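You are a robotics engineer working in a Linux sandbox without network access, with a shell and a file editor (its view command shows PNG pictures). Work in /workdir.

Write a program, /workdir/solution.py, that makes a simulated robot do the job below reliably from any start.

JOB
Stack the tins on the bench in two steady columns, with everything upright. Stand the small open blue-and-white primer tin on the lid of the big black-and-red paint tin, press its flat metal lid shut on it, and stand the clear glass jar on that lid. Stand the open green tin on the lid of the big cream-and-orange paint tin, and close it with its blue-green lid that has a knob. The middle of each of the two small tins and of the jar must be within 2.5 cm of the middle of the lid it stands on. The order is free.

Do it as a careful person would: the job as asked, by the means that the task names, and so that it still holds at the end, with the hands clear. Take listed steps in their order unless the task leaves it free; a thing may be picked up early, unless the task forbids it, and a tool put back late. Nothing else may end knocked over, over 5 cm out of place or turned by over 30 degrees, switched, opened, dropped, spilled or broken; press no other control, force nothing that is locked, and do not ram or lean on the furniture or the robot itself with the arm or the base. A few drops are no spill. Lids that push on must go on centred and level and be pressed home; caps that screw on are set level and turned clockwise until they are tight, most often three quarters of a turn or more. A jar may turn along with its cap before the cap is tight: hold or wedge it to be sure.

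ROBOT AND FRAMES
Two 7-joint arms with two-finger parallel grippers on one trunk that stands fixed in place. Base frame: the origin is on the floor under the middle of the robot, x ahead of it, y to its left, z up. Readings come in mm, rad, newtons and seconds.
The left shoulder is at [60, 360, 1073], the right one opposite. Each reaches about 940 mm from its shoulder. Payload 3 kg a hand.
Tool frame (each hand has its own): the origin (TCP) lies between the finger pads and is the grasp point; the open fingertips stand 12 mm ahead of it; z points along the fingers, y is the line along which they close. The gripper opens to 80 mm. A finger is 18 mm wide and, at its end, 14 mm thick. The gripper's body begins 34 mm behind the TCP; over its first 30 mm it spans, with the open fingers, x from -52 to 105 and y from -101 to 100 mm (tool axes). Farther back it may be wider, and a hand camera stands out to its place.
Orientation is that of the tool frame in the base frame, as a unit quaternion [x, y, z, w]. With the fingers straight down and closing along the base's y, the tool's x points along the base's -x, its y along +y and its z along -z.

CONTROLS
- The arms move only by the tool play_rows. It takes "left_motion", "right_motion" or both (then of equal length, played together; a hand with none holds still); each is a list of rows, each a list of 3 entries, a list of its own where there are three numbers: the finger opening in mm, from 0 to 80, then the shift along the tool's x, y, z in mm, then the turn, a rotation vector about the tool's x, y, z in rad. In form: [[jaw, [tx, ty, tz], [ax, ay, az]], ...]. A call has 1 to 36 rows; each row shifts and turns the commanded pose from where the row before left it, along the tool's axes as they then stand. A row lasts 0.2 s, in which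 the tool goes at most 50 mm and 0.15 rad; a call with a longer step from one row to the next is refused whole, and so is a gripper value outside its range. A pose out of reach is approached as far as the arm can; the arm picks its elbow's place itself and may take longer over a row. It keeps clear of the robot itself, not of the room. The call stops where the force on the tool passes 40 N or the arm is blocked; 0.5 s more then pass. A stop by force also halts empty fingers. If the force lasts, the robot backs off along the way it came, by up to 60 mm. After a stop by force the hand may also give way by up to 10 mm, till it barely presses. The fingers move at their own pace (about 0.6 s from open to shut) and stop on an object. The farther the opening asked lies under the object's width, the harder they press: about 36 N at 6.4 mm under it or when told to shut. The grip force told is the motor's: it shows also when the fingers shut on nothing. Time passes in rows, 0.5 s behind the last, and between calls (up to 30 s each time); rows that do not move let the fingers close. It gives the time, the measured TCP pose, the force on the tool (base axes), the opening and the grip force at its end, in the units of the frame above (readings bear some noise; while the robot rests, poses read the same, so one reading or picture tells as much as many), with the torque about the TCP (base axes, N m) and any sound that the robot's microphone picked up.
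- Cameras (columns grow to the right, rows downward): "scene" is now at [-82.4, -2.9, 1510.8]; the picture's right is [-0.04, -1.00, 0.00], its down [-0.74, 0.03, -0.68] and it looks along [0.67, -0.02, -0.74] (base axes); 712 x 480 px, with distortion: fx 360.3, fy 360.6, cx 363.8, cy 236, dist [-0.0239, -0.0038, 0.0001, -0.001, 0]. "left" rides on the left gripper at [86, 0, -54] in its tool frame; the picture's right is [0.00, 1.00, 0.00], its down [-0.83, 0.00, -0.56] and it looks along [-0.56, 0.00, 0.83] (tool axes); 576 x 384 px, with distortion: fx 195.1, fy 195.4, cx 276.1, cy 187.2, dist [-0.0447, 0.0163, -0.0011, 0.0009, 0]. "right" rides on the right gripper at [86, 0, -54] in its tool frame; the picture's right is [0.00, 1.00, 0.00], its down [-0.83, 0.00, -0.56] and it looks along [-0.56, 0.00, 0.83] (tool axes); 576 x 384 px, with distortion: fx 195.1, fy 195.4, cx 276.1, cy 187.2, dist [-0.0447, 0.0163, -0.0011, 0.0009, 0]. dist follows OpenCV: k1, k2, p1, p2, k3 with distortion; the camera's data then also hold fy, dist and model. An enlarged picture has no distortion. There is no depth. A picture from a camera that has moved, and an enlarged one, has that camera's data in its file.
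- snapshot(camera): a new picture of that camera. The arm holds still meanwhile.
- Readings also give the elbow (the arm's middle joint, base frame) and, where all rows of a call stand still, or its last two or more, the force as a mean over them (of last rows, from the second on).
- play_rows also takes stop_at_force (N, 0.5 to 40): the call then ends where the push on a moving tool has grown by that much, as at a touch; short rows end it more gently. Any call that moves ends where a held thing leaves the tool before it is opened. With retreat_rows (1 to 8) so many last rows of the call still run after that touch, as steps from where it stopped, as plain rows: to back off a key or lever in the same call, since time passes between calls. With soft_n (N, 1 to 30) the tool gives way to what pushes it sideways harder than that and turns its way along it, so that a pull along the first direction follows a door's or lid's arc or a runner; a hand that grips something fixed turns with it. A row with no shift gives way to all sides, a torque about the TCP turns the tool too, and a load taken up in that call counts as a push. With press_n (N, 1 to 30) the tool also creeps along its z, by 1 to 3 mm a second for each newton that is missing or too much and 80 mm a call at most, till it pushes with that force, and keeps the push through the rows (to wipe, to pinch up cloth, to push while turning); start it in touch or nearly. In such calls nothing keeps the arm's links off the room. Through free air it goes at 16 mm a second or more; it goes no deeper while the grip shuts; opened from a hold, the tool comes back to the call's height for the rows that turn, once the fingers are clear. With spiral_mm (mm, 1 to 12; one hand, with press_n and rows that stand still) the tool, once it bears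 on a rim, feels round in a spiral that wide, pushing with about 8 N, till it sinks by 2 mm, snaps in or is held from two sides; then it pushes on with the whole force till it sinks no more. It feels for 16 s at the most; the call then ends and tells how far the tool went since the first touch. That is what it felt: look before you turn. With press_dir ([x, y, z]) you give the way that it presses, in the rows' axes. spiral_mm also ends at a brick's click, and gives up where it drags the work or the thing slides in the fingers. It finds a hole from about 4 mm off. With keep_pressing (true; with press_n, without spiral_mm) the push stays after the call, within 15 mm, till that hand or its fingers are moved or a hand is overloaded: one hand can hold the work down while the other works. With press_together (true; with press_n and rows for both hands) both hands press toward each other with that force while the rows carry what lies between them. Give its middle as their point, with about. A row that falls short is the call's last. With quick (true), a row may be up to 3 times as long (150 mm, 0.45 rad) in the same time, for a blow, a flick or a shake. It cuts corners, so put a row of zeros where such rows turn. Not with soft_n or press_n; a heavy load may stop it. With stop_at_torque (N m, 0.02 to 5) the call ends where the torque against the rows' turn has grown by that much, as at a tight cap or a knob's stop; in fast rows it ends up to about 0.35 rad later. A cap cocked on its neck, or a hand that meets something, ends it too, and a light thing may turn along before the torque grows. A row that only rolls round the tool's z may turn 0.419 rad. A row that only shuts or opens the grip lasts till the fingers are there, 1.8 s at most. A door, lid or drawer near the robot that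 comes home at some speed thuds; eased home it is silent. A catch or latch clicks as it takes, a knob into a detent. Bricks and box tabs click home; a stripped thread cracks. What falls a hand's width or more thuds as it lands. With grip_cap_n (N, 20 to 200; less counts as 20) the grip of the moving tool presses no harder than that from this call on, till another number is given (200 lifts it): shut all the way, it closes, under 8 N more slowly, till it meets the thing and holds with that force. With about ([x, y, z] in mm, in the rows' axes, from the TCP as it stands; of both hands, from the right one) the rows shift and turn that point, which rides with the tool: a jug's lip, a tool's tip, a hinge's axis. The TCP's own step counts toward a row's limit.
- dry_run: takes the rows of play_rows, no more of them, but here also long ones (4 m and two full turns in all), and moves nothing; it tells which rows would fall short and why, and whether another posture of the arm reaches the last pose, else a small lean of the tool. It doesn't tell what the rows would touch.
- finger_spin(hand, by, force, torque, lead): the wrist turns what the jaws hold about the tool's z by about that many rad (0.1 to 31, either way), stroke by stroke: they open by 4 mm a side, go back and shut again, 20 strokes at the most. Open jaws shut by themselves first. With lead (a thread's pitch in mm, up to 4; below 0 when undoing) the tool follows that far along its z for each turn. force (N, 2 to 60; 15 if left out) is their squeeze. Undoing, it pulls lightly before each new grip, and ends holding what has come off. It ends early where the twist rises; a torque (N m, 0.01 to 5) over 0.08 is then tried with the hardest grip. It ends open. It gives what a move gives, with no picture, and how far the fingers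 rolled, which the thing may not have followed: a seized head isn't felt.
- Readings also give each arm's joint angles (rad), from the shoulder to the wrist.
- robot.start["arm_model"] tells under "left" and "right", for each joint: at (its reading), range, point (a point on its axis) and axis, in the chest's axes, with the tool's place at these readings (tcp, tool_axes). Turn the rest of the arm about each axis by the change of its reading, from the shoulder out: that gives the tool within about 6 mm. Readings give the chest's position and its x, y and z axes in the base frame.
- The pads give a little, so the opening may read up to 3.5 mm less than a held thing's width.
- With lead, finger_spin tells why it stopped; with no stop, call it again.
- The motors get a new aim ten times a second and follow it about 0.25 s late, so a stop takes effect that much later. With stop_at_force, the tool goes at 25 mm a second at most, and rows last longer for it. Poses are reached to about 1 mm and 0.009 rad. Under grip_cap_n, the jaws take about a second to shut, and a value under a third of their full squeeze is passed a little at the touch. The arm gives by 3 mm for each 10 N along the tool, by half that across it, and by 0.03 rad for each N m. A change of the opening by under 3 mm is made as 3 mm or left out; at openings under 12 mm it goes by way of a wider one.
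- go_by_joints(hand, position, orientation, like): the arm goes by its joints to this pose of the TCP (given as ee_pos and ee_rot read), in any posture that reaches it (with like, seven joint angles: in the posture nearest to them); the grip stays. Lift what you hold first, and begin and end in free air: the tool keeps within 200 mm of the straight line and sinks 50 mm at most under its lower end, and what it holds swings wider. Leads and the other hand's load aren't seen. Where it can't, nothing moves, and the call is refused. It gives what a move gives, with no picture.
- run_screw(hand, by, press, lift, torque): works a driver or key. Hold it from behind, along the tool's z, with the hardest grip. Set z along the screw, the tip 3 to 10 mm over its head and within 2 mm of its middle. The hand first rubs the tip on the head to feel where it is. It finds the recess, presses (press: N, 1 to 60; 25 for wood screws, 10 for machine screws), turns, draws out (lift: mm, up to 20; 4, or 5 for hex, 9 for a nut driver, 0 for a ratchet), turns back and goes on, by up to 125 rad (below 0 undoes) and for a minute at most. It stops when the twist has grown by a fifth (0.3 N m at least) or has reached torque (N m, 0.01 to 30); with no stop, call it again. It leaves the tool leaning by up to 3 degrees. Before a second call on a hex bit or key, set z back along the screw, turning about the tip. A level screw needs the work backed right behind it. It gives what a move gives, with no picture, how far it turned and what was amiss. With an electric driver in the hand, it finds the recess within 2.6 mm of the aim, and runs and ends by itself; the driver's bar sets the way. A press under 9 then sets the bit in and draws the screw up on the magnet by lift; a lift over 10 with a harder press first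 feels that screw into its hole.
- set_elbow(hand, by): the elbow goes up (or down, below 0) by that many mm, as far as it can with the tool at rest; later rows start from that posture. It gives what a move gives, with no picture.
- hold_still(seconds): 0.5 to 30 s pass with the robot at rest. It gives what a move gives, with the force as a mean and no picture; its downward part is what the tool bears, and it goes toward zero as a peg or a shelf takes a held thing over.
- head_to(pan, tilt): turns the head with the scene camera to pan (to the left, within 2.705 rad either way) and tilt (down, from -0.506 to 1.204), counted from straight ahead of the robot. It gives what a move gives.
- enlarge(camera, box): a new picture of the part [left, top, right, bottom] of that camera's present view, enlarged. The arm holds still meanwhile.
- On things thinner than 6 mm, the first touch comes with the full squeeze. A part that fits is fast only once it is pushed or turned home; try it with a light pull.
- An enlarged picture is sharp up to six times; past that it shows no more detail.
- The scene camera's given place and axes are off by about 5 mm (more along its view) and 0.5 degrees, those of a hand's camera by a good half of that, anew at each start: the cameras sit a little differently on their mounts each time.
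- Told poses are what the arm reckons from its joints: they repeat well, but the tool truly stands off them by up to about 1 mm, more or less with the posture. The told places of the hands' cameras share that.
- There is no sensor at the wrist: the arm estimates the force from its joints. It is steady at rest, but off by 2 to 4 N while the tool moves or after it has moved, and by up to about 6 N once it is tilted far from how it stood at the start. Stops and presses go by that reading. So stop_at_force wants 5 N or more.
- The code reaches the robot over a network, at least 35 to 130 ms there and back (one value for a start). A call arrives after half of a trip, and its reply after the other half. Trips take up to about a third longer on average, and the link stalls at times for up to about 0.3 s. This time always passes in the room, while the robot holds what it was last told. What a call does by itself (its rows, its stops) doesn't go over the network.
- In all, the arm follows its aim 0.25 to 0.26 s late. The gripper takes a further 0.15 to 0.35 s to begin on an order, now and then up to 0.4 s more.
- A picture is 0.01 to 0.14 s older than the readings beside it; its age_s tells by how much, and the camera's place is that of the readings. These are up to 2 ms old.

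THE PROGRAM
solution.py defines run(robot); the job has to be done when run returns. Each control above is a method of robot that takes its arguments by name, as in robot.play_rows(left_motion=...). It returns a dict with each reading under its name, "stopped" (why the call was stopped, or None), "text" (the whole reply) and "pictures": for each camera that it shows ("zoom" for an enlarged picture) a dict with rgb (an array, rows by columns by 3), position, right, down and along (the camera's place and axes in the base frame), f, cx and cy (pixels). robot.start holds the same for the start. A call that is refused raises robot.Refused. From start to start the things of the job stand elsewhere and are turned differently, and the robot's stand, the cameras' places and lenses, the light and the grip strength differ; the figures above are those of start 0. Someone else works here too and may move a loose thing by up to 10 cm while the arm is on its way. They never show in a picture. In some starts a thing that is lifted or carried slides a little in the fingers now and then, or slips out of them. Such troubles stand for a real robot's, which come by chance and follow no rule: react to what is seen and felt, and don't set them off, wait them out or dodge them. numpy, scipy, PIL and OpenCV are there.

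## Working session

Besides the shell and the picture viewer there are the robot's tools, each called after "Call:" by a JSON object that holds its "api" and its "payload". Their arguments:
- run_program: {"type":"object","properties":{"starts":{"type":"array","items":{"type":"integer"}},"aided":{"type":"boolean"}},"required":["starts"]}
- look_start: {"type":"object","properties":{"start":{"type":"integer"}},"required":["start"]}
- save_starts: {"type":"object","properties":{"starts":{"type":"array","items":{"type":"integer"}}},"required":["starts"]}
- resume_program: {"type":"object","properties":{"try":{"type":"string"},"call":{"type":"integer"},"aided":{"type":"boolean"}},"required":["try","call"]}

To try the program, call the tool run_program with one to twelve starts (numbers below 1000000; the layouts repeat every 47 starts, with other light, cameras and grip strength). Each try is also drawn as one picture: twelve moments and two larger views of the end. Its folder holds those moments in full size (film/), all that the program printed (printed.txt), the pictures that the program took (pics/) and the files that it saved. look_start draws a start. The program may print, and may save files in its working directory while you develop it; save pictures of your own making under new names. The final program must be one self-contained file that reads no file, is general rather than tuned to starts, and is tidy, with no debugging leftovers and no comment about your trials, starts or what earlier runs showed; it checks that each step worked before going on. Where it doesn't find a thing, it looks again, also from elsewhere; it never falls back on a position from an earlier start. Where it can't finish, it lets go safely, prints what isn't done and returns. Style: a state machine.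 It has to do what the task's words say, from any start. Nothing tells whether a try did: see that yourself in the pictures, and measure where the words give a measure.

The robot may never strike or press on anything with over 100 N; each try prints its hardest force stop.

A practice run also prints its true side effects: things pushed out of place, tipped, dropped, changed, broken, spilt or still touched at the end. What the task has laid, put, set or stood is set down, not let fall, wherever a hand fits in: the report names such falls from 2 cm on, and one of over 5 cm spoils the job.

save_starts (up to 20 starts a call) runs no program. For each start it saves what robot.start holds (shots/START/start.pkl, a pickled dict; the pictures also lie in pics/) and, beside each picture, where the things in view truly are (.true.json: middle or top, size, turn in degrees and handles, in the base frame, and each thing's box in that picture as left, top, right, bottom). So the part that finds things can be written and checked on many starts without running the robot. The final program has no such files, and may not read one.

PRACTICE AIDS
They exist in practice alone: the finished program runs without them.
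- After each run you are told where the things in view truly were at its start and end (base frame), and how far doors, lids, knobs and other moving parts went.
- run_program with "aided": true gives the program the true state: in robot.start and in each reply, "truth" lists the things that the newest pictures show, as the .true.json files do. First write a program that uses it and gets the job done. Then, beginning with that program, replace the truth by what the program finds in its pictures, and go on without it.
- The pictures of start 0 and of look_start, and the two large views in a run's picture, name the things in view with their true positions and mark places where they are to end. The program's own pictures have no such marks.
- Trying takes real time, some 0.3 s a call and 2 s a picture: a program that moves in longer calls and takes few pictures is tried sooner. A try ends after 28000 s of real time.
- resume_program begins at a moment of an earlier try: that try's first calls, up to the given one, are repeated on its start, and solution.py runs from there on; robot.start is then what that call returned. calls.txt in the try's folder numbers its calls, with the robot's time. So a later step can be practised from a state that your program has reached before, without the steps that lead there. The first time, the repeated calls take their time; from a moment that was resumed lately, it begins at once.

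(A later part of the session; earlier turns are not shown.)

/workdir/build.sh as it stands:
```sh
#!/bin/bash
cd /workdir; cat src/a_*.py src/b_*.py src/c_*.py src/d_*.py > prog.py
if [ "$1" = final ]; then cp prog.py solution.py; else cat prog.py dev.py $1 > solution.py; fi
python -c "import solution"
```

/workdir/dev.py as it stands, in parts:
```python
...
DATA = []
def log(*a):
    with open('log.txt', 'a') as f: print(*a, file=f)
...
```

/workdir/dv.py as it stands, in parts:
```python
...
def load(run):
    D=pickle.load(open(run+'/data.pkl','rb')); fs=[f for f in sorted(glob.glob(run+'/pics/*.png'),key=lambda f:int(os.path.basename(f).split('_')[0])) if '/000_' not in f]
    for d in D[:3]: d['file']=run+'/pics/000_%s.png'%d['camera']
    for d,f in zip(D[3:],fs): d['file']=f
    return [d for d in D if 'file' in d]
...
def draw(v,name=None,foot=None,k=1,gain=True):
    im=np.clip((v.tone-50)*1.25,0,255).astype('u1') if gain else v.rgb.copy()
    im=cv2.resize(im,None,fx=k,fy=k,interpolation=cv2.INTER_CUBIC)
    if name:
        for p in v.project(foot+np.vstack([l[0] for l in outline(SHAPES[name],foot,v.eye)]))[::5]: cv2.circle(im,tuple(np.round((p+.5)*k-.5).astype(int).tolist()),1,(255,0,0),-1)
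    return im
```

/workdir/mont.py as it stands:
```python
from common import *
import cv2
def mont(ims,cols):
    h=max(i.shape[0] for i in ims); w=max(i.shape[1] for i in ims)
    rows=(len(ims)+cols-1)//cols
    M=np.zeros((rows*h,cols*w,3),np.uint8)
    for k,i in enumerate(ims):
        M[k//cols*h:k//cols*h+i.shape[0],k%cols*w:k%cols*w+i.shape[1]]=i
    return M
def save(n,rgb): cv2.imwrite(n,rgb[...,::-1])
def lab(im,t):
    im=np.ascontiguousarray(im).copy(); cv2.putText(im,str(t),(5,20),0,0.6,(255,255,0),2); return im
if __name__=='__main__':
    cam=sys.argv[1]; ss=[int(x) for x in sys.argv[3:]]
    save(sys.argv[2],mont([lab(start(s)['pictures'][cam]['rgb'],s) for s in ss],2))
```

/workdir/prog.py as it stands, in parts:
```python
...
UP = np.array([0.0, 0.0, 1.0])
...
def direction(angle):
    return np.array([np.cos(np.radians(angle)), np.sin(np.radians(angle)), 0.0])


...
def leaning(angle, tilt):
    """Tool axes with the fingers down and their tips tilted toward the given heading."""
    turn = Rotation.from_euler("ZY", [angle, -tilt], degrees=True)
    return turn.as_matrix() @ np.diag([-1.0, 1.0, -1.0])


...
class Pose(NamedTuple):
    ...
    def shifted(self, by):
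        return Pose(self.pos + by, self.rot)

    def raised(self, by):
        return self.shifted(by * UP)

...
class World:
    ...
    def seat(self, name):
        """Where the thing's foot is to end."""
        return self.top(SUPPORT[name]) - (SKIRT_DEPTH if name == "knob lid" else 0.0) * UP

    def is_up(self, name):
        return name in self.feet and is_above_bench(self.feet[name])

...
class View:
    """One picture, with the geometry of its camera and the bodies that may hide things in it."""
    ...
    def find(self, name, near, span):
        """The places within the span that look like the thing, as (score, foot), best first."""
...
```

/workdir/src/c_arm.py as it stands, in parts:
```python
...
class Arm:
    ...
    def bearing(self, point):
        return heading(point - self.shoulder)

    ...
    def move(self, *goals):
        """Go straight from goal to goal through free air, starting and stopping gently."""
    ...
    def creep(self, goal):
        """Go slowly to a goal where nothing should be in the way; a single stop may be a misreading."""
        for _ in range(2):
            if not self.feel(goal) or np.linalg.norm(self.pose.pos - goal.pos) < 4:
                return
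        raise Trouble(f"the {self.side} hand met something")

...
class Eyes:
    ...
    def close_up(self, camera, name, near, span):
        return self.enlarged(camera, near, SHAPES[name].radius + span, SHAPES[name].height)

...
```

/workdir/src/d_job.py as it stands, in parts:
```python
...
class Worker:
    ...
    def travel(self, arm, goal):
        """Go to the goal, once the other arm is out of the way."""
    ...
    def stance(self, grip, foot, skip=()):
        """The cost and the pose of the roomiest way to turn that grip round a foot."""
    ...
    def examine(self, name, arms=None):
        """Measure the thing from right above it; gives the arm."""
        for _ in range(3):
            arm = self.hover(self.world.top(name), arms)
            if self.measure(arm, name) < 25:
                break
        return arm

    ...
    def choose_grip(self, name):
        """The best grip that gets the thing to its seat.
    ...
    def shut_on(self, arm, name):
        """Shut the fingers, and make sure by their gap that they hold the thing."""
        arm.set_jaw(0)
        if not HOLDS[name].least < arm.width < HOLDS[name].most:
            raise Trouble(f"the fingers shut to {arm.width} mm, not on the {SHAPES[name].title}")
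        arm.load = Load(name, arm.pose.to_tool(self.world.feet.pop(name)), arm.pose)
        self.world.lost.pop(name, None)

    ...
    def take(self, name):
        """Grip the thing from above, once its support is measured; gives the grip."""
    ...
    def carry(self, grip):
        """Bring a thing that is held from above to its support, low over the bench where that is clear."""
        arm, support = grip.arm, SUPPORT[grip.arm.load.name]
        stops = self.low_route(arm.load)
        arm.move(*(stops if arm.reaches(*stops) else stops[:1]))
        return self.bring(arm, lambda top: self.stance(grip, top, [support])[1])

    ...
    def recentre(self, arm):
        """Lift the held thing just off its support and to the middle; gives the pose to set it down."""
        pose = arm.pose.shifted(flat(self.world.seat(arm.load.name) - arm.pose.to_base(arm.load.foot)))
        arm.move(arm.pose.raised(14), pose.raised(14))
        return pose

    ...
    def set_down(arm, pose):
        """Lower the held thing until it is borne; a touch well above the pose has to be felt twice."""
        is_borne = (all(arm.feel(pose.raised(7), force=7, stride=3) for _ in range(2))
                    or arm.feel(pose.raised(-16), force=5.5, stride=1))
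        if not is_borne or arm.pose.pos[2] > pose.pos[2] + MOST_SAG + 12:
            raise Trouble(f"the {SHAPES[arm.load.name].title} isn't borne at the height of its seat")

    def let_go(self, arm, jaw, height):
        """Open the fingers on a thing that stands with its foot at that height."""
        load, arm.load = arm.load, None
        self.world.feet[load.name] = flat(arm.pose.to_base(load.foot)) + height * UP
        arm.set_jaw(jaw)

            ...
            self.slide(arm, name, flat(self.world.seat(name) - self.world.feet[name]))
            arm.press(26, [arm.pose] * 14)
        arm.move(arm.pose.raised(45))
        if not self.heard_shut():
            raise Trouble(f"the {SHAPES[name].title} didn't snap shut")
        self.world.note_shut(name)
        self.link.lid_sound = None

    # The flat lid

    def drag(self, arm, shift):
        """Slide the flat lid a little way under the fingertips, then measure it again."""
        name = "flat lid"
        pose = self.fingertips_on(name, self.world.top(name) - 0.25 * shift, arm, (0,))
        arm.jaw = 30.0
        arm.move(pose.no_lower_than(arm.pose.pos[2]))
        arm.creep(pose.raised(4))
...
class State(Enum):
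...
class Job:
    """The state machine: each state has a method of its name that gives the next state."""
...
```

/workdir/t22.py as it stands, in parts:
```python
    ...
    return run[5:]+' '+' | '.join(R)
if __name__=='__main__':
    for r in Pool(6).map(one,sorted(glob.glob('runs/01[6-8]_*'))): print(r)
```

```bash
cd /workdir && for r in runs/041_*; do grep -E "LEAN|propped|TROUBLE" $r/log.txt | cut -c1-330 | sed "s/'name.*'centre'//; s/'size.*'yaw'//"; done; ./build.sh final && awk 'length>108{print FILENAME": "FNR}' solution.py; python -m pyflakes solution.py 2>&1 | head; python - <<'E'
import re,ast
s=open('/workdir/solution.py').read()
t=ast.parse(s)
names=set()
for n in ast.walk(t):
    if isinstance(n,(ast.FunctionDef,ast.ClassDef)): names.add(n.name)
    if isinstance(n,ast.Name) and isinstance(n.ctx,ast.Store): names.add(n.id)
    if isinstance(n,ast.Attribute) and isinstance(n.ctx,ast.Store): names.add(n.attr)
    if isinstance(n,ast.alias): names.add(n.asname or n.name)
print([n for n in names if len(re.findall(r'\b%s\b'%n,s))<2])
print(re.findall(r'(?i).*(?:truth|debug|trial|practice|open\(|pickle|TODO).*',s))
E
wc -l solution.py; cp prog.py old/prog_v042.py; python -c "
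print([(s,s%47) for s in range(200,240)])"
```

```text
  LEAN 84.38066504298669 [ 731.1 -340.4  762. ]
      #88 propped 1 [ 756.8 -322.5  762. ] ('axis', [0.11, 0.13, 0.98], 'mid', array([ 749.3, -328.4,  837.8]), 'true', {: [745.0, -331.0, 838.0], : -76.0, 'tilt': 13, 'foot_top_z': [756.0, 920.0]}, ['0.81'])
      #95 propped 2 [ 756.8 -319.5  762. ] ('axis', [0.11, 0.13, 0.98], 'mid', array([ 748.9, -328.9,  837.6]), 'true', {: [745.0, -331.0, 838.0], : -76.0, 'tilt': 13, 'foot_top_z': [756.0, 920.0]}, ['0.82', '0.77'])
  LEAN 89.62158210262899 [ 733.6 -338.6  762. ]
      #80 propped 1 [ 762.2 -313.6  762. ] ('axis', [0.11, 0.13, 0.98], 'mid', array([ 745.6, -326.1,  837.5]), 'true', {: [744.0, -326.0, 838.0], : -78.0, 'tilt': 12, 'foot_top_z': [757.0, 919.0]}, ['0.87'])
      #87 propped 2 [ 753.1 -317.1  762. ] ('axis', [0.11, 0.13, 0.98], 'mid', array([ 744.7, -327.2,  837.7]), 'true', {: [744.0, -326.0, 838.0], : -78.0, 'tilt': 12, 'foot_top_z': [757.0, 919.0]}, ['0.87', '0.82'])
  LEAN 91.45762772210367 [ 137.3 -630.   762. ]
      #87 propped 1 [ 105.5 -605.1  762. ] ('axis', [0.34, -0.06, 0.94], 'mid', array([  87.8, -598.8,  841.4]), 'true', {: [117.0, -621.0, 834.0], : 163.0, 'tilt': 18, 'foot_top_z': [747.0, 920.0]}, ['0.59'])
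      #94 propped 2 [ 110.9 -602.9  762. ] ('axis', [-0.06, 0.03, 1.0], 'mid', array([ 110.6, -608.5,  833.2]), 'true', {: [117.0, -621.0, 834.0], : 163.0, 'tilt': 18, 'foot_top_z': [747.0, 920.0]}, ['0.58', '0.67'])
  LEAN 72.5932759946562 [ 666.7 -344.2  762. ]
      #76 propped 1 [ 699.2 -309.6  762. ] ('axis', [0.22, 0.26, 0.94], 'mid', array([ 670.6, -334.8,  842.6]), 'true', {: [673.0, -335.0, 841.0], : -73.0, 'tilt': 18, 'foot_top_z': [754.0, 928.0]}, ['0.83'])
      #83 propped 2 [ 685.5 -317.   762. ] ('axis', [0.22, 0.26, 0.94], 'mid', array([ 670.2, -334. ,  843.5]), 'true', {: [673.0, -335.0, 841.0], : -73.0, 'tilt': 18, 'foot_top_z': [754.0, 928.0]}, ['0.79', '0.80'])
python3.13: No module named pyflakes
['stand_primer', 'slide_flat_lid', 'press_knob_lid', 'lay_flat_lid', 'cap_green', 'survey', 'press_flat_lid', 'stand_jar', 'stand_green', 'recover', 'finish']
[]
1511 solution.py
[(200, 12), (201, 13), (202, 14), (203, 15), (204, 16), (205, 17), (206, 18), (207, 19), (208, 20), (209, 21), (210, 22), (211, 23), (212, 24), (213, 25), (214, 26), (215, 27), (216, 28), (217, 29), (218, 30), (219, 31), (220, 32), (221, 33), (222, 34), (223, 35), (224, 36), (225, 37), (226, 38), (227, 39), (228, 40), (229, 41), (230, 42), (231, 43), (232, 44), (233, 45), (234, 46), (235, 0), (236, 1), (237, 2), (238, 3), (239, 4)]
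```

Call:
{"api": "run_program", "payload": {"starts": [200,201,202,203,208,216,218,231]}}

```text
start 200: the program ran to its end; ended at 365 s after 220 calls; force stops 0; side effects: none; picture: runs/042_start200/film.png
truly, at the start (base frame, mm): primer tin middle [794.0, 378.0, 820.0], turned -24.0 degrees; lid middle [783.0, 115.0, 921.0], turned 17.0 degrees; lid middle [650.0, 400.0, 764.0], turned -90.0 degrees; brush jar middle [618.0, -80.0, 817.0], turned 104.0 degrees; spacer tin middle [649.0, -240.0, 829.0], turned -85.0 degrees; lid middle [830.0, -100.0, 921.0], turned -90.0 degrees; lid middle [670.0, -400.0, 784.0], turned -90.0 degrees; dial middle [630.0, 160.0, 810.0], turned to 0.0 degrees (shut 0.0, open 355.0)
truly, at the end (base frame, mm): primer tin middle [783.0, 115.0, 981.0], turned -44.0 degrees; lid middle [783.0, 115.0, 921.0], turned 17.0 degrees; lid middle [782.0, 115.0, 1042.0], turned -126.0 degrees; brush jar middle [783.0, 116.0, 1098.0], turned 101.0 degrees; spacer tin middle [832.0, -101.0, 990.0], turned -57.0 degrees; lid middle [830.0, -100.0, 921.0], turned -90.0 degrees; lid middle [832.0, -101.0, 1066.0], turned -68.0 degrees
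truly, parts that move: dial turns from 0 (shut) to 355 (open) degrees: 0 at the start, 0 to 0 on the way, 0 at the end; fixings drawer slides from 0 (shut) to 330 (open) mm: 0 at the start, 0 to 0 on the way, 0 at the end; safety drawer slides from 0 (shut) to 330 (open) mm: 0 at the start, 0 to 0 on the way, 0 at the end

start 201: the program ran to its end; ended at 425 s after 249 calls; force stops 0; side effects: none; picture: runs/042_start201/film.png
truly, at the start (base frame, mm): primer tin middle [699.0, 479.0, 820.0], turned 112.0 degrees; lid middle [780.0, 63.0, 921.0], turned -13.0 degrees; lid middle [650.0, 350.0, 764.0], turned -90.0 degrees; brush jar middle [607.0, -58.0, 817.0], turned 126.0 degrees; spacer tin middle [628.0, -257.0, 829.0], turned -121.0 degrees; lid middle [834.0, -171.0, 921.0], turned 92.0 degrees; lid middle [670.0, -450.0, 784.0], turned -90.0 degrees; dial middle [630.0, 110.0, 810.0], turned to 0.0 degrees (shut 0.0, open 355.0)
truly, at the end (base frame, mm): primer tin middle [783.0, 64.0, 981.0], turned 102.0 degrees; lid middle [780.0, 63.0, 921.0], turned -13.0 degrees; lid middle [783.0, 64.0, 1042.0], turned -125.0 degrees; brush jar middle [785.0, 63.0, 1098.0], turned 112.0 degrees; spacer tin middle [832.0, -163.0, 990.0], turned -99.0 degrees; lid middle [834.0, -171.0, 921.0], turned 92.0 degrees; lid middle [832.0, -163.0, 1066.0], turned -67.0 degrees
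truly, parts that move: dial turns from 0 (shut) to 355 (open) degrees: 0 at the start, 0 to 0 on the way, 0 at the end; fixings drawer slides from 0 (shut) to 330 (open) mm: 0 at the start, 0 to 0 on the way, 0 at the end; safety drawer slides from 0 (shut) to 330 (open) mm: 0 at the start, 0 to 0 on the way, 0 at the end; tiling drawer slides from 0 (shut) to 330 (open) mm: 0 at the start, 0 to 0 on the way, 0 at the end
STAND_PRIMER: the primer tin left the fingers

start 202: the program ran to its end; ended at 369 s after 219 calls; force stops 0; side effects: none; picture: runs/042_start202/film.png
truly, at the start (base frame, mm): primer tin middle [657.0, 308.0, 820.0], turned 124.0 degrees; lid middle [640.0, 74.0, 921.0], turned 81.0 degrees; lid middle [500.0, 400.0, 764.0], turned -90.0 degrees; brush jar middle [486.0, 16.0, 817.0], turned -133.0 degrees; spacer tin middle [475.0, -255.0, 829.0], turned 113.0 degrees; lid middle [680.0, -100.0, 921.0], turned -90.0 degrees; lid middle [520.0, -400.0, 784.0], turned -90.0 degrees; dial middle [480.0, 160.0, 810.0], turned to 0.0 degrees (shut 0.0, open 355.0); emulsion tin middle [680.0, -100.0, 840.0], turned -90.0 degrees; setting timer middle [480.0, 160.0, 779.0], turned -90.0 degrees; masonry paint tin middle [640.0, 74.0, 840.0], turned 81.0 degrees
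truly, at the end (base frame, mm): primer tin middle [641.0, 71.0, 981.0], turned 104.0 degrees; lid middle [640.0, 74.0, 921.0], turned 81.0 degrees; lid middle [640.0, 70.0, 1041.0], turned -117.0 degrees; brush jar middle [639.0, 69.0, 1098.0], turned -146.0 degrees; spacer tin middle [682.0, -96.0, 990.0], turned 147.0 degrees; lid middle [680.0, -100.0, 921.0], turned -90.0 degrees; lid middle [681.0, -96.0, 1065.0], turned -62.0 degrees
truly, parts that move: dial turns from 0 (shut) to 355 (open) degrees: 0 at the start, 0 to 0 on the way, 0 at the end; fixings drawer slides from 0 (shut) to 330 (open) mm: 0 at the start, 0 to 0 on the way, 0 at the end; safety drawer slides from 0 (shut) to 330 (open) mm: 0 at the start, 0 to 0 on the way, 0 at the end

start 203: the program ran to its end; ended at 363 s after 224 calls; force stops 0; side effects: none; picture: runs/042_start203/film.png
truly, at the start (base frame, mm): primer tin middle [793.0, 299.0, 820.0], turned 143.0 degrees; lid middle [769.0, 125.0, 921.0], turned 168.0 degrees; lid middle [650.0, 450.0, 764.0], turned -90.0 degrees; brush jar middle [601.0, -214.0, 817.0], turned -6.0 degrees; spacer tin middle [628.0, -67.0, 829.0], turned 60.0 degrees; lid middle [830.0, -50.0, 921.0], turned -90.0 degrees; lid middle [670.0, -350.0, 784.0], turned -90.0 degrees; dial middle [630.0, 210.0, 810.0], turned to 0.0 degrees (shut 0.0, open 355.0); setting timer middle [630.0, 210.0, 779.0], turned -90.0 degrees; emulsion tin middle [830.0, -50.0, 840.0], turned -90.0 degrees
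truly, at the end (base frame, mm): primer tin middle [771.0, 123.0, 981.0], turned 147.0 degrees; lid middle [769.0, 125.0, 921.0], turned 168.0 degrees; lid middle [768.0, 124.0, 1041.0], turned -131.0 degrees; brush jar middle [768.0, 124.0, 1098.0], turned 24.0 degrees; spacer tin middle [830.0, -48.0, 990.0], turned 78.0 degrees; lid middle [830.0, -50.0, 921.0], turned -90.0 degrees; lid middle [830.0, -48.0, 1065.0], turned -128.0 degrees
truly, parts that move: dial turns from 0 (shut) to 355 (open) degrees: 0 at the start, 0 to 0 on the way, 0 at the end; fixings drawer slides from 0 (shut) to 330 (open) mm: 0 at the start, 0 to 0 on the way, 0 at the end; safety drawer slides from 0 (shut) to 330 (open) mm: 0 at the start, 0 to 0 on the way, 0 at the end

start 208: the program ran to its end; ended at 371 s after 225 calls; force stops 0; side effects: none; picture: runs/042_start208/film.png
truly, at the start (base frame, mm): primer tin middle [547.0, 328.0, 820.0], turned 166.0 degrees; lid middle [584.0, 173.0, 921.0], turned 93.0 degrees; lid middle [450.0, 450.0, 764.0], turned -90.0 degrees; brush jar middle [458.0, -106.0, 817.0], turned -75.0 degrees; spacer tin middle [591.0, -204.0, 829.0], turned -163.0 degrees; lid middle [630.0, -50.0, 921.0], turned -90.0 degrees; lid middle [470.0, -350.0, 784.0], turned -90.0 degrees; masonry paint tin middle [584.0, 173.0, 840.0], turned 93.0 degrees; dial middle [430.0, 210.0, 810.0], turned to 0.0 degrees (shut 0.0, open 355.0); setting timer middle [430.0, 210.0, 779.0], turned -90.0 degrees; emulsion tin middle [630.0, -50.0, 840.0], turned -90.0 degrees
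truly, at the end (base frame, mm): primer tin middle [584.0, 169.0, 981.0], turned -148.0 degrees; lid middle [584.0, 173.0, 921.0], turned 93.0 degrees; lid middle [583.0, 170.0, 1041.0], turned -114.0 degrees; brush jar middle [584.0, 169.0, 1098.0], turned -52.0 degrees; spacer tin middle [630.0, -47.0, 990.0], turned -152.0 degrees; lid middle [630.0, -50.0, 921.0], turned -90.0 degrees; lid middle [631.0, -47.0, 1065.0], turned -63.0 degrees
truly, parts that move: dial turns from 0 (shut) to 355 (open) degrees: 0 at the start, 0 to 0 on the way, 0 at the end; fixings drawer slides from 0 (shut) to 330 (open) mm: 0 at the start, 0 to 0 on the way, 0 at the end; safety drawer slides from 0 (shut) to 330 (open) mm: 0 at the start, 0 to 0 on the way, 0 at the end

start 216: the program ran to its end; ended at 390 s after 238 calls; force stops 0; side effects: none; picture: runs/042_start216/film.png
truly, at the start (base frame, mm): primer tin middle [726.0, 373.0, 820.0], turned -179.0 degrees; lid middle [742.0, 101.0, 921.0], turned -86.0 degrees; lid middle [600.0, 350.0, 764.0], turned -90.0 degrees; brush jar middle [585.0, -219.0, 817.0], turned 5.0 degrees; spacer tin middle [715.0, -319.0, 829.0], turned 85.0 degrees; lid middle [724.0, -78.0, 921.0], turned -4.0 degrees; lid middle [620.0, -450.0, 784.0], turned -90.0 degrees; emulsion tin middle [724.0, -78.0, 840.0], turned -4.0 degrees; dial middle [580.0, 110.0, 810.0], turned to 0.0 degrees (shut 0.0, open 355.0)
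truly, at the end (base frame, mm): primer tin middle [742.0, 101.0, 981.0], turned 159.0 degrees; lid middle [742.0, 101.0, 921.0], turned -86.0 degrees; lid middle [742.0, 102.0, 1041.0], turned -113.0 degrees; brush jar middle [742.0, 103.0, 1098.0], turned 10.0 degrees; spacer tin middle [722.0, -79.0, 990.0], turned 83.0 degrees; lid middle [724.0, -78.0, 921.0], turned -4.0 degrees; lid middle [723.0, -78.0, 1065.0], turned -57.0 degrees
truly, parts that move: dial turns from 0 (shut) to 355 (open) degrees: 0 at the start, 0 to 0 on the way, 0 at the end; fixings drawer slides from 0 (shut) to 330 (open) mm: 0 at the start, 0 to 0 on the way, 0 at the end; safety drawer slides from 0 (shut) to 330 (open) mm: 0 at the start, 0 to 0 on the way, 0 at the end; tiling drawer slides from 0 (shut) to 330 (open) mm: 0 at the start, 0 to 0 on the way, 0 at the end

start 218: the program ran to its end; ended at 356 s after 230 calls; force stops 0; side effects: none; picture: runs/042_start218/film.png
truly, at the start (base frame, mm): primer tin middle [858.0, -88.0, 820.0], turned 163.0 degrees; lid middle [608.0, -467.0, 921.0], turned -135.0 degrees; lid middle [707.0, -141.0, 764.0], turned -135.0 degrees; brush jar middle [423.0, -420.0, 817.0], turned -4.0 degrees; spacer tin middle [272.0, -561.0, 829.0], turned 152.0 degrees; lid middle [481.0, -622.0, 921.0], turned -135.0 degrees; lid middle [156.0, -721.0, 784.0], turned -135.0 degrees; emulsion tin middle [481.0, -622.0, 840.0], turned -135.0 degrees; dial middle [523.0, -297.0, 810.0], turned to 0.0 degrees (shut 0.0, open 355.0)
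truly, at the end (base frame, mm): primer tin middle [614.0, -467.0, 981.0], turned 115.0 degrees; lid middle [608.0, -467.0, 921.0], turned -135.0 degrees; lid middle [613.0, -466.0, 1041.0], turned -162.0 degrees; brush jar middle [628.0, -467.0, 1098.0], turned -2.0 degrees; spacer tin middle [490.0, -617.0, 990.0], turned 119.0 degrees; lid middle [481.0, -622.0, 921.0], turned -135.0 degrees; lid middle [490.0, -617.0, 1065.0], turned -89.0 degrees
truly, parts that move: dial turns from 0 (shut) to 355 (open) degrees: 0 at the start, 0 to 0 on the way, 0 at the end; safety drawer slides from 0 (shut) to 330 (open) mm: 0 at the start, 0 to 0 on the way, 0 at the end; fixings drawer slides from 0 (shut) to 330 (open) mm: 0 at the start, 0 to 0 on the way, 0 at the end; tiling drawer slides from 0 (shut) to 330 (open) mm: 0 at the start, 0 to 0 on the way, 0 at the end

start 231: the program ran to its end; ended at 402 s after 242 calls; force stops 0; side effects: none; picture: runs/042_start231/film.png
truly, at the start (base frame, mm): primer tin middle [527.0, 407.0, 820.0], turned 70.0 degrees; lid middle [560.0, 100.0, 921.0], turned -90.0 degrees; lid middle [400.0, 400.0, 764.0], turned -90.0 degrees; brush jar middle [418.0, 54.0, 817.0], turned -30.0 degrees; spacer tin middle [375.0, -248.0, 829.0], turned 132.0 degrees; lid middle [580.0, -100.0, 921.0], turned -90.0 degrees; lid middle [420.0, -400.0, 784.0], turned -90.0 degrees; emulsion tin middle [580.0, -100.0, 840.0], turned -90.0 degrees; masonry paint tin middle [560.0, 100.0, 840.0], turned -90.0 degrees
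truly, at the end (base frame, mm): primer tin middle [562.0, 99.0, 981.0], turned 39.0 degrees; lid middle [560.0, 100.0, 921.0], turned -90.0 degrees; lid middle [562.0, 100.0, 1041.0], turned -119.0 degrees; brush jar middle [564.0, 100.0, 1098.0], turned -64.0 degrees; spacer tin middle [582.0, -100.0, 990.0], turned 149.0 degrees; lid middle [580.0, -100.0, 921.0], turned -90.0 degrees; lid middle [582.0, -99.0, 1065.0], turned -57.0 degrees
truly, parts that move: dial turns from 0 (shut) to 355 (open) degrees: 0 at the start, 0 to 0 on the way, 0 at the end; fixings drawer slides from 0 (shut) to 330 (open) mm: 0 at the start, 0 to 0 on the way, 0 at the end; safety drawer slides from 0 (shut) to 330 (open) mm: 0 at the start, 0 to 0 on the way, 0 at the end; tiling drawer slides from 0 (shut) to 330 (open) mm: 0 at the start, 0 to 0 on the way, 0 at the end
```

```bash
cd /workdir && cat st.sh; tail -42 runs/042_start218/calls.txt | cut -c1-200; ls runs/042_start218/pics/*.png | tail -12
```

```text
#!/bin/bash
# st.sh RUN STATE NTH [width]: the log of one state
awk -v s=$2 -v n=$3 '/^STATE/{if($2==s)k++; p=($2==s&&k==n)} p' runs/$1/log.txt | grep -v "^  world" | sed "s/ T \[[^]]*\]//; s/ q \[[^]]*\]//; s/\(TRUE [a-z ]*\) \[.*->/\1/; s/'stop_at_force'/saf/; s/stopped in row \([0-9]*\) (.* hand): /STOP\1 /; s/^ *//" | cut -c1-${4:-130}
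189 298.8 s play_rows
190 298.9 s dry_run
191 299.9 s play_rows
192 301.4 s play_rows
193 301.5 s enlarge
194 301.7 s dry_run
195 303.6 s play_rows
196 305.8 s play_rows
197 307.9 s play_rows
198 311.4 s play_rows
199 312.6 s play_rows
200 312.8 s dry_run
201 313.0 s dry_run
202 315.4 s play_rows
203 315.5 s enlarge
204 315.7 s dry_run
205 318.3 s play_rows
206 319.3 s play_rows
207 319.5 s snapshot
208 319.8 s enlarge
209 323.7 s play_rows
210 323.8 s snapshot
211 326.0 s play_rows
212 327.7 s play_rows
213 327.8 s snapshot
214 328.1 s dry_run
215 330.1 s play_rows
216 331.9 s play_rows
217 332.1 s dry_run
218 337.1 s play_rows
219 340.5 s play_rows
220 340.6 s snapshot
221 344.3 s play_rows
222 346.3 s play_rows
223 348.0 s play_rows
224 350.8 s play_rows
225 350.9 s dry_run
226 351.9 s play_rows
227 353.4 s play_rows
228 353.5 s enlarge
229 353.7 s dry_run
230 356.3 s play_rows
runs/042_start218/pics/198_right.png
runs/042_start218/pics/199_zoom.png
runs/042_start218/pics/201_right.png
runs/042_start218/pics/213_right.png
runs/042_start218/pics/226_zoom.png
runs/042_start218/pics/237_zoom.png
runs/042_start218/pics/241_right.png
runs/042_start218/pics/242_zoom.png
runs/042_start218/pics/244_right.png
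runs/042_start218/pics/247_right.png
runs/042_start218/pics/255_right.png
runs/042_start218/pics/264_zoom.png
```

View /workdir/runs/042_start218/film.png

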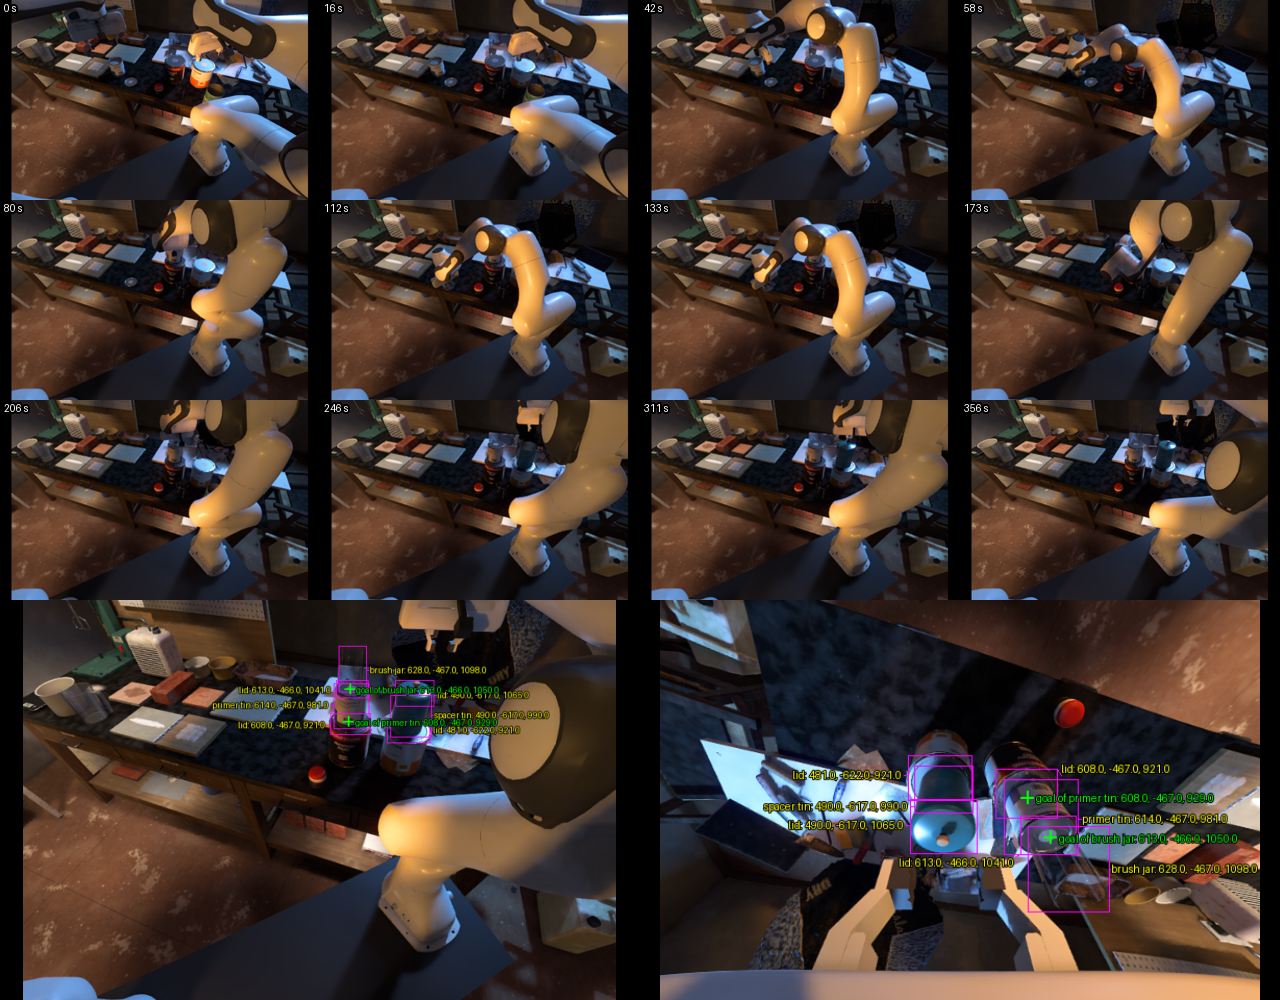

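```bash
cd /workdir && cat > t30.py <<'E'
from dv import *
def V(run,n):
    f=glob.glob('runs/%s/pics/%d_*.png'%(run,n))[0]
    p=json.load(open(f[:-4]+'.json')); p['rgb']=np.ascontiguousarray(cv2.imread(f)[...,::-1]); return View('x',p,np.zeros(6),{})
if __name__=='__main__':
    a,b,c=(V('042_start218',n) for n in (247,255,264))
    r=c.find('jar',np.array([613,-466,1043.5]),28); print(r)
    print(c.find('flat lid',np.array([613,-466,1040.]),28))
    im=np.vstack([np.hstack([draw(a),draw(b)]),np.hstack([cv2.resize(draw(c),(576,384)),cv2.resize(draw(c,'jar',r[0][1]),(576,384))])])
    cv2.imwrite('v/j218.png',im[...,::-1])
E
python t30.py
```

```text
[(0.35556566416792024, array([ 610.13, -468.42, 1043.5 ])), (0.35233124353561407, array([ 609.8, -468. , 1043.5])), (0.3171697549988898, array([ 584.65, -461.43, 1043.5 ])), (0.27107715116703535, array([ 627.2, -467.9, 1043.5])), (0.12949521763897312, array([ 607.27, -478.5 , 1043.5 ]))]
[(0.7130646102126368, array([ 617.48, -467.74, 1040.  ])), (0.7113870838334908, array([ 617.6, -468. , 1040. ])), (0.18854184115303327, array([ 584.1 , -465.88, 1040.  ])), (0.18265545127666702, array([ 585.61, -458.01, 1040.  ])), (0.10550192249249563, array([ 641.34, -473.99, 1040.  ]))]
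```

View /workdir/v/j218.png

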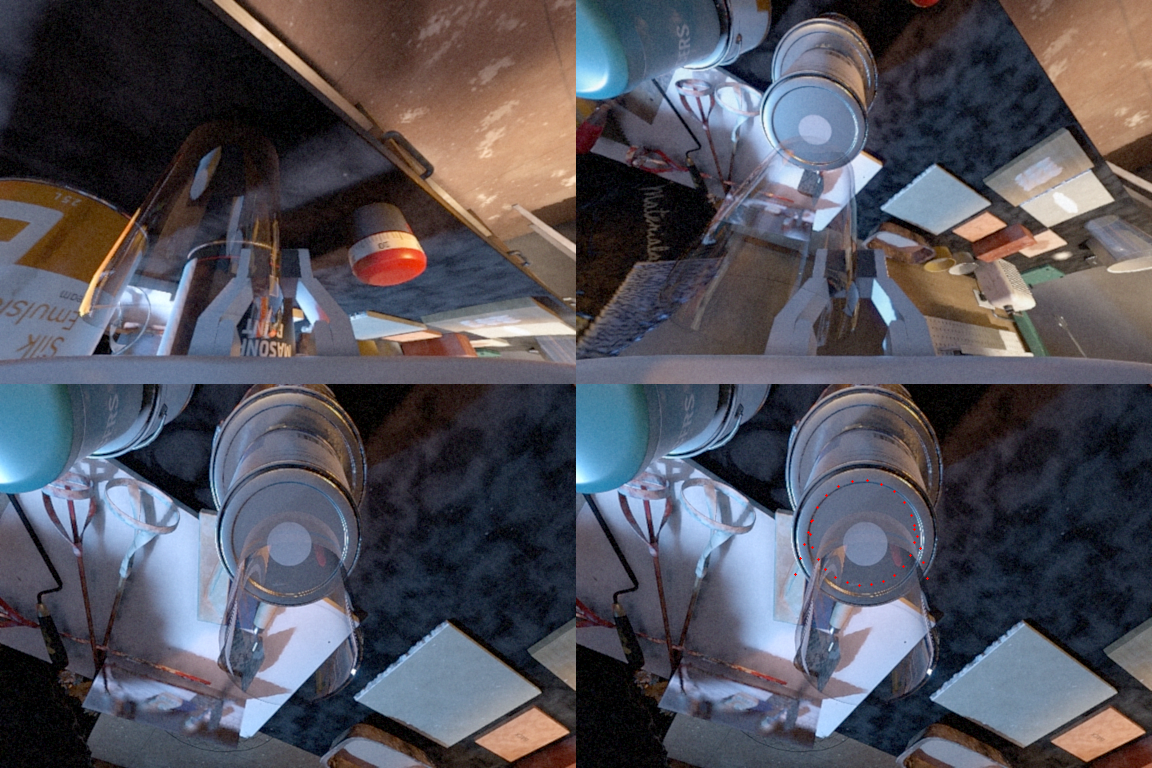

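```bash
cd /workdir; cat x_jar.py; ls runs | sed 's/_start.*//' | uniq -c | tail -22 | tr '\n' ' '; du -sh runs; df -h /workdir | tail -1
```

```text
def _run(robot):
    for c in ('scene', 'left', 'right'):
        robot.start.setdefault('pictures', {})[c] = robot.snapshot(camera=c)['pictures'][c]
    job = Job(robot); w = job.world
    for a, q in (('left', [0.091, -0.23, 0.084, 2.042, 0.017, 1.33, 0.169]), ('right', [0.14, -0.244, 0.148, 1.92, 0.035, 1.464, 0.279])): job.arms[a].home_posture = q
    for k, v in {'black': (742, 101, 762), 'cream': (724, -78, 762), 'primer': (744, 101, 923), 'flat lid': (743, 102, 1040), 'green': (726, -77, 923), 'knob lid': (726, -77, 1044), 'timer': (580, 110, 762), 'jar': (645, -157, 762)}.items(): w.feet[k] = np.array(v, float)
    w.shut = {'flat lid', 'knob lid'}; job.tries[State.CALIBRATE] = 1; job.tries[State.SURVEY] = 1
    job.eyes.sort_lookalikes = lambda: None
    job.run()
_jobrun = Job.run
def jobrun(job):
    w = job.world; real = w.feet['jar']; rng = np.random.default_rng(1); k = 0
    _r = Arm.reaches; n = [0]
    def reaches(self, *p): n[0] += 1; return _r(self, *p)
    Arm.reaches = reaches
    for a in job.arms.values(): job.worker.park(a)
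    out = []
    while k < 70:
        f = np.array([rng.uniform(555, 790), rng.uniform(-400, 260), 762.])
        if min(apart(f, w.feet[o]) - SHAPES[o].radius for o in ('black', 'cream', 'timer')) < 39: continue
        k += 1; w.feet['jar'] = f; n[0] = 0; job.worker.attempts.clear()
        try:
            g = job.worker.choose_grip('jar'); p = job.worker.stance(g, f, ['jar'])[1]
            gap = w.clearance(p.to_base(HAND_POINTS), ['jar'])
            if n[0] > 1 or gap < 15: out.append('%s %s n%d gap %.0f' % (f[:2].round(), g.arm.side, n[0], gap))
        except Trouble as t: out.append('%s NONE' % f[:2].round())
    print('; '.join(out))
    w.feet['jar'] = real; job.worker.attempts.clear()
    _jobrun(job)
Job.run = jobrun
      8 021       8 022       1 023       6 024       1 025       6 026       8 027       8 028       8 029       8 030       1 031       1 032       1 033       5 034       8 035       8 036       1 037       1 038       1 039       6 040       4 041       8 042 4.7G	runs
/dev/vda        252G  6.3G   75G   8% /
```

```bash
cd /workdir && cat > x_jar2.py <<'E'

# practice: stand the jar off the middle several times and picture it from several sides
VIEWS = [(t, k) for k in (0, 1) for t in ((-55, 0, 55) if k == 0 else (55, 0, -55))]
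def looks(job, arm, tag):
    w = job.worker; seat = job.world.seat('jar'); top = seat + 110 * UP
    for turn, kind in VIEWS:
        angle = arm.bearing(top) + turn
        for tilt in ((10, 20, 30, 0), (25, 35, 15))[kind]:
            pose = Pose(top + (110, 70)[kind] * UP - (15, 90)[kind] * direction(angle), leaning(angle, tilt))
            try: w.travel(arm, pose)
            except OutOfReach: continue
            v = job.eyes.close_up(arm.side, 'jar', seat, 35); DATA[v.idx].update(tag=(tag, turn, kind), seat=seat); break
        else: log('  NOVIEW', turn, kind)
def stand_jar(self):
    w = self.worker; world = self.world; rng = np.random.default_rng(int(abs(world.feet['jar'][0]) * 10))
    arm = w.choose_grip('jar').arm; w.attempts.clear()
    w.examine('flat lid', [arm]); looks(self, arm, 'before')
    last = np.zeros(3)
    for i, d in enumerate((3, 12, 18, 22, 26)):
        off = d * direction(rng.uniform(0, 360)); is_up = world.is_up('jar')
        if is_up:
            pose = w.stance(grip, world.feet['jar'], ['jar'])[1]; grip.arm.jaw = 38
            w.travel(grip.arm, pose.raised(70)); grip.arm.creep(pose); w.shut_on(grip.arm, 'jar'); pose = w.recentre(grip.arm)
        else:
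            grip = w.take('jar'); pose = w.carry(grip)
        pose = pose.shifted(off); grip.arm.move(pose.raised(14)); w.set_down(grip.arm, pose)
        w.let_go(grip.arm, 32, world.seat('jar')[2]); grip.arm.creep(grip.arm.pose.raised(45))
        looks(self, arm, i)
    return State.FINISH
Job.stand_jar = stand_jar
_init = Job.__init__
def init(self, robot):
    _init(self, robot); self.tries[State.STAND_GREEN] = 99
Job.__init__ = init
Job.finish = lambda self: State.DONE
E
./build.sh x_jar2.py
```

```text
(no output)
```

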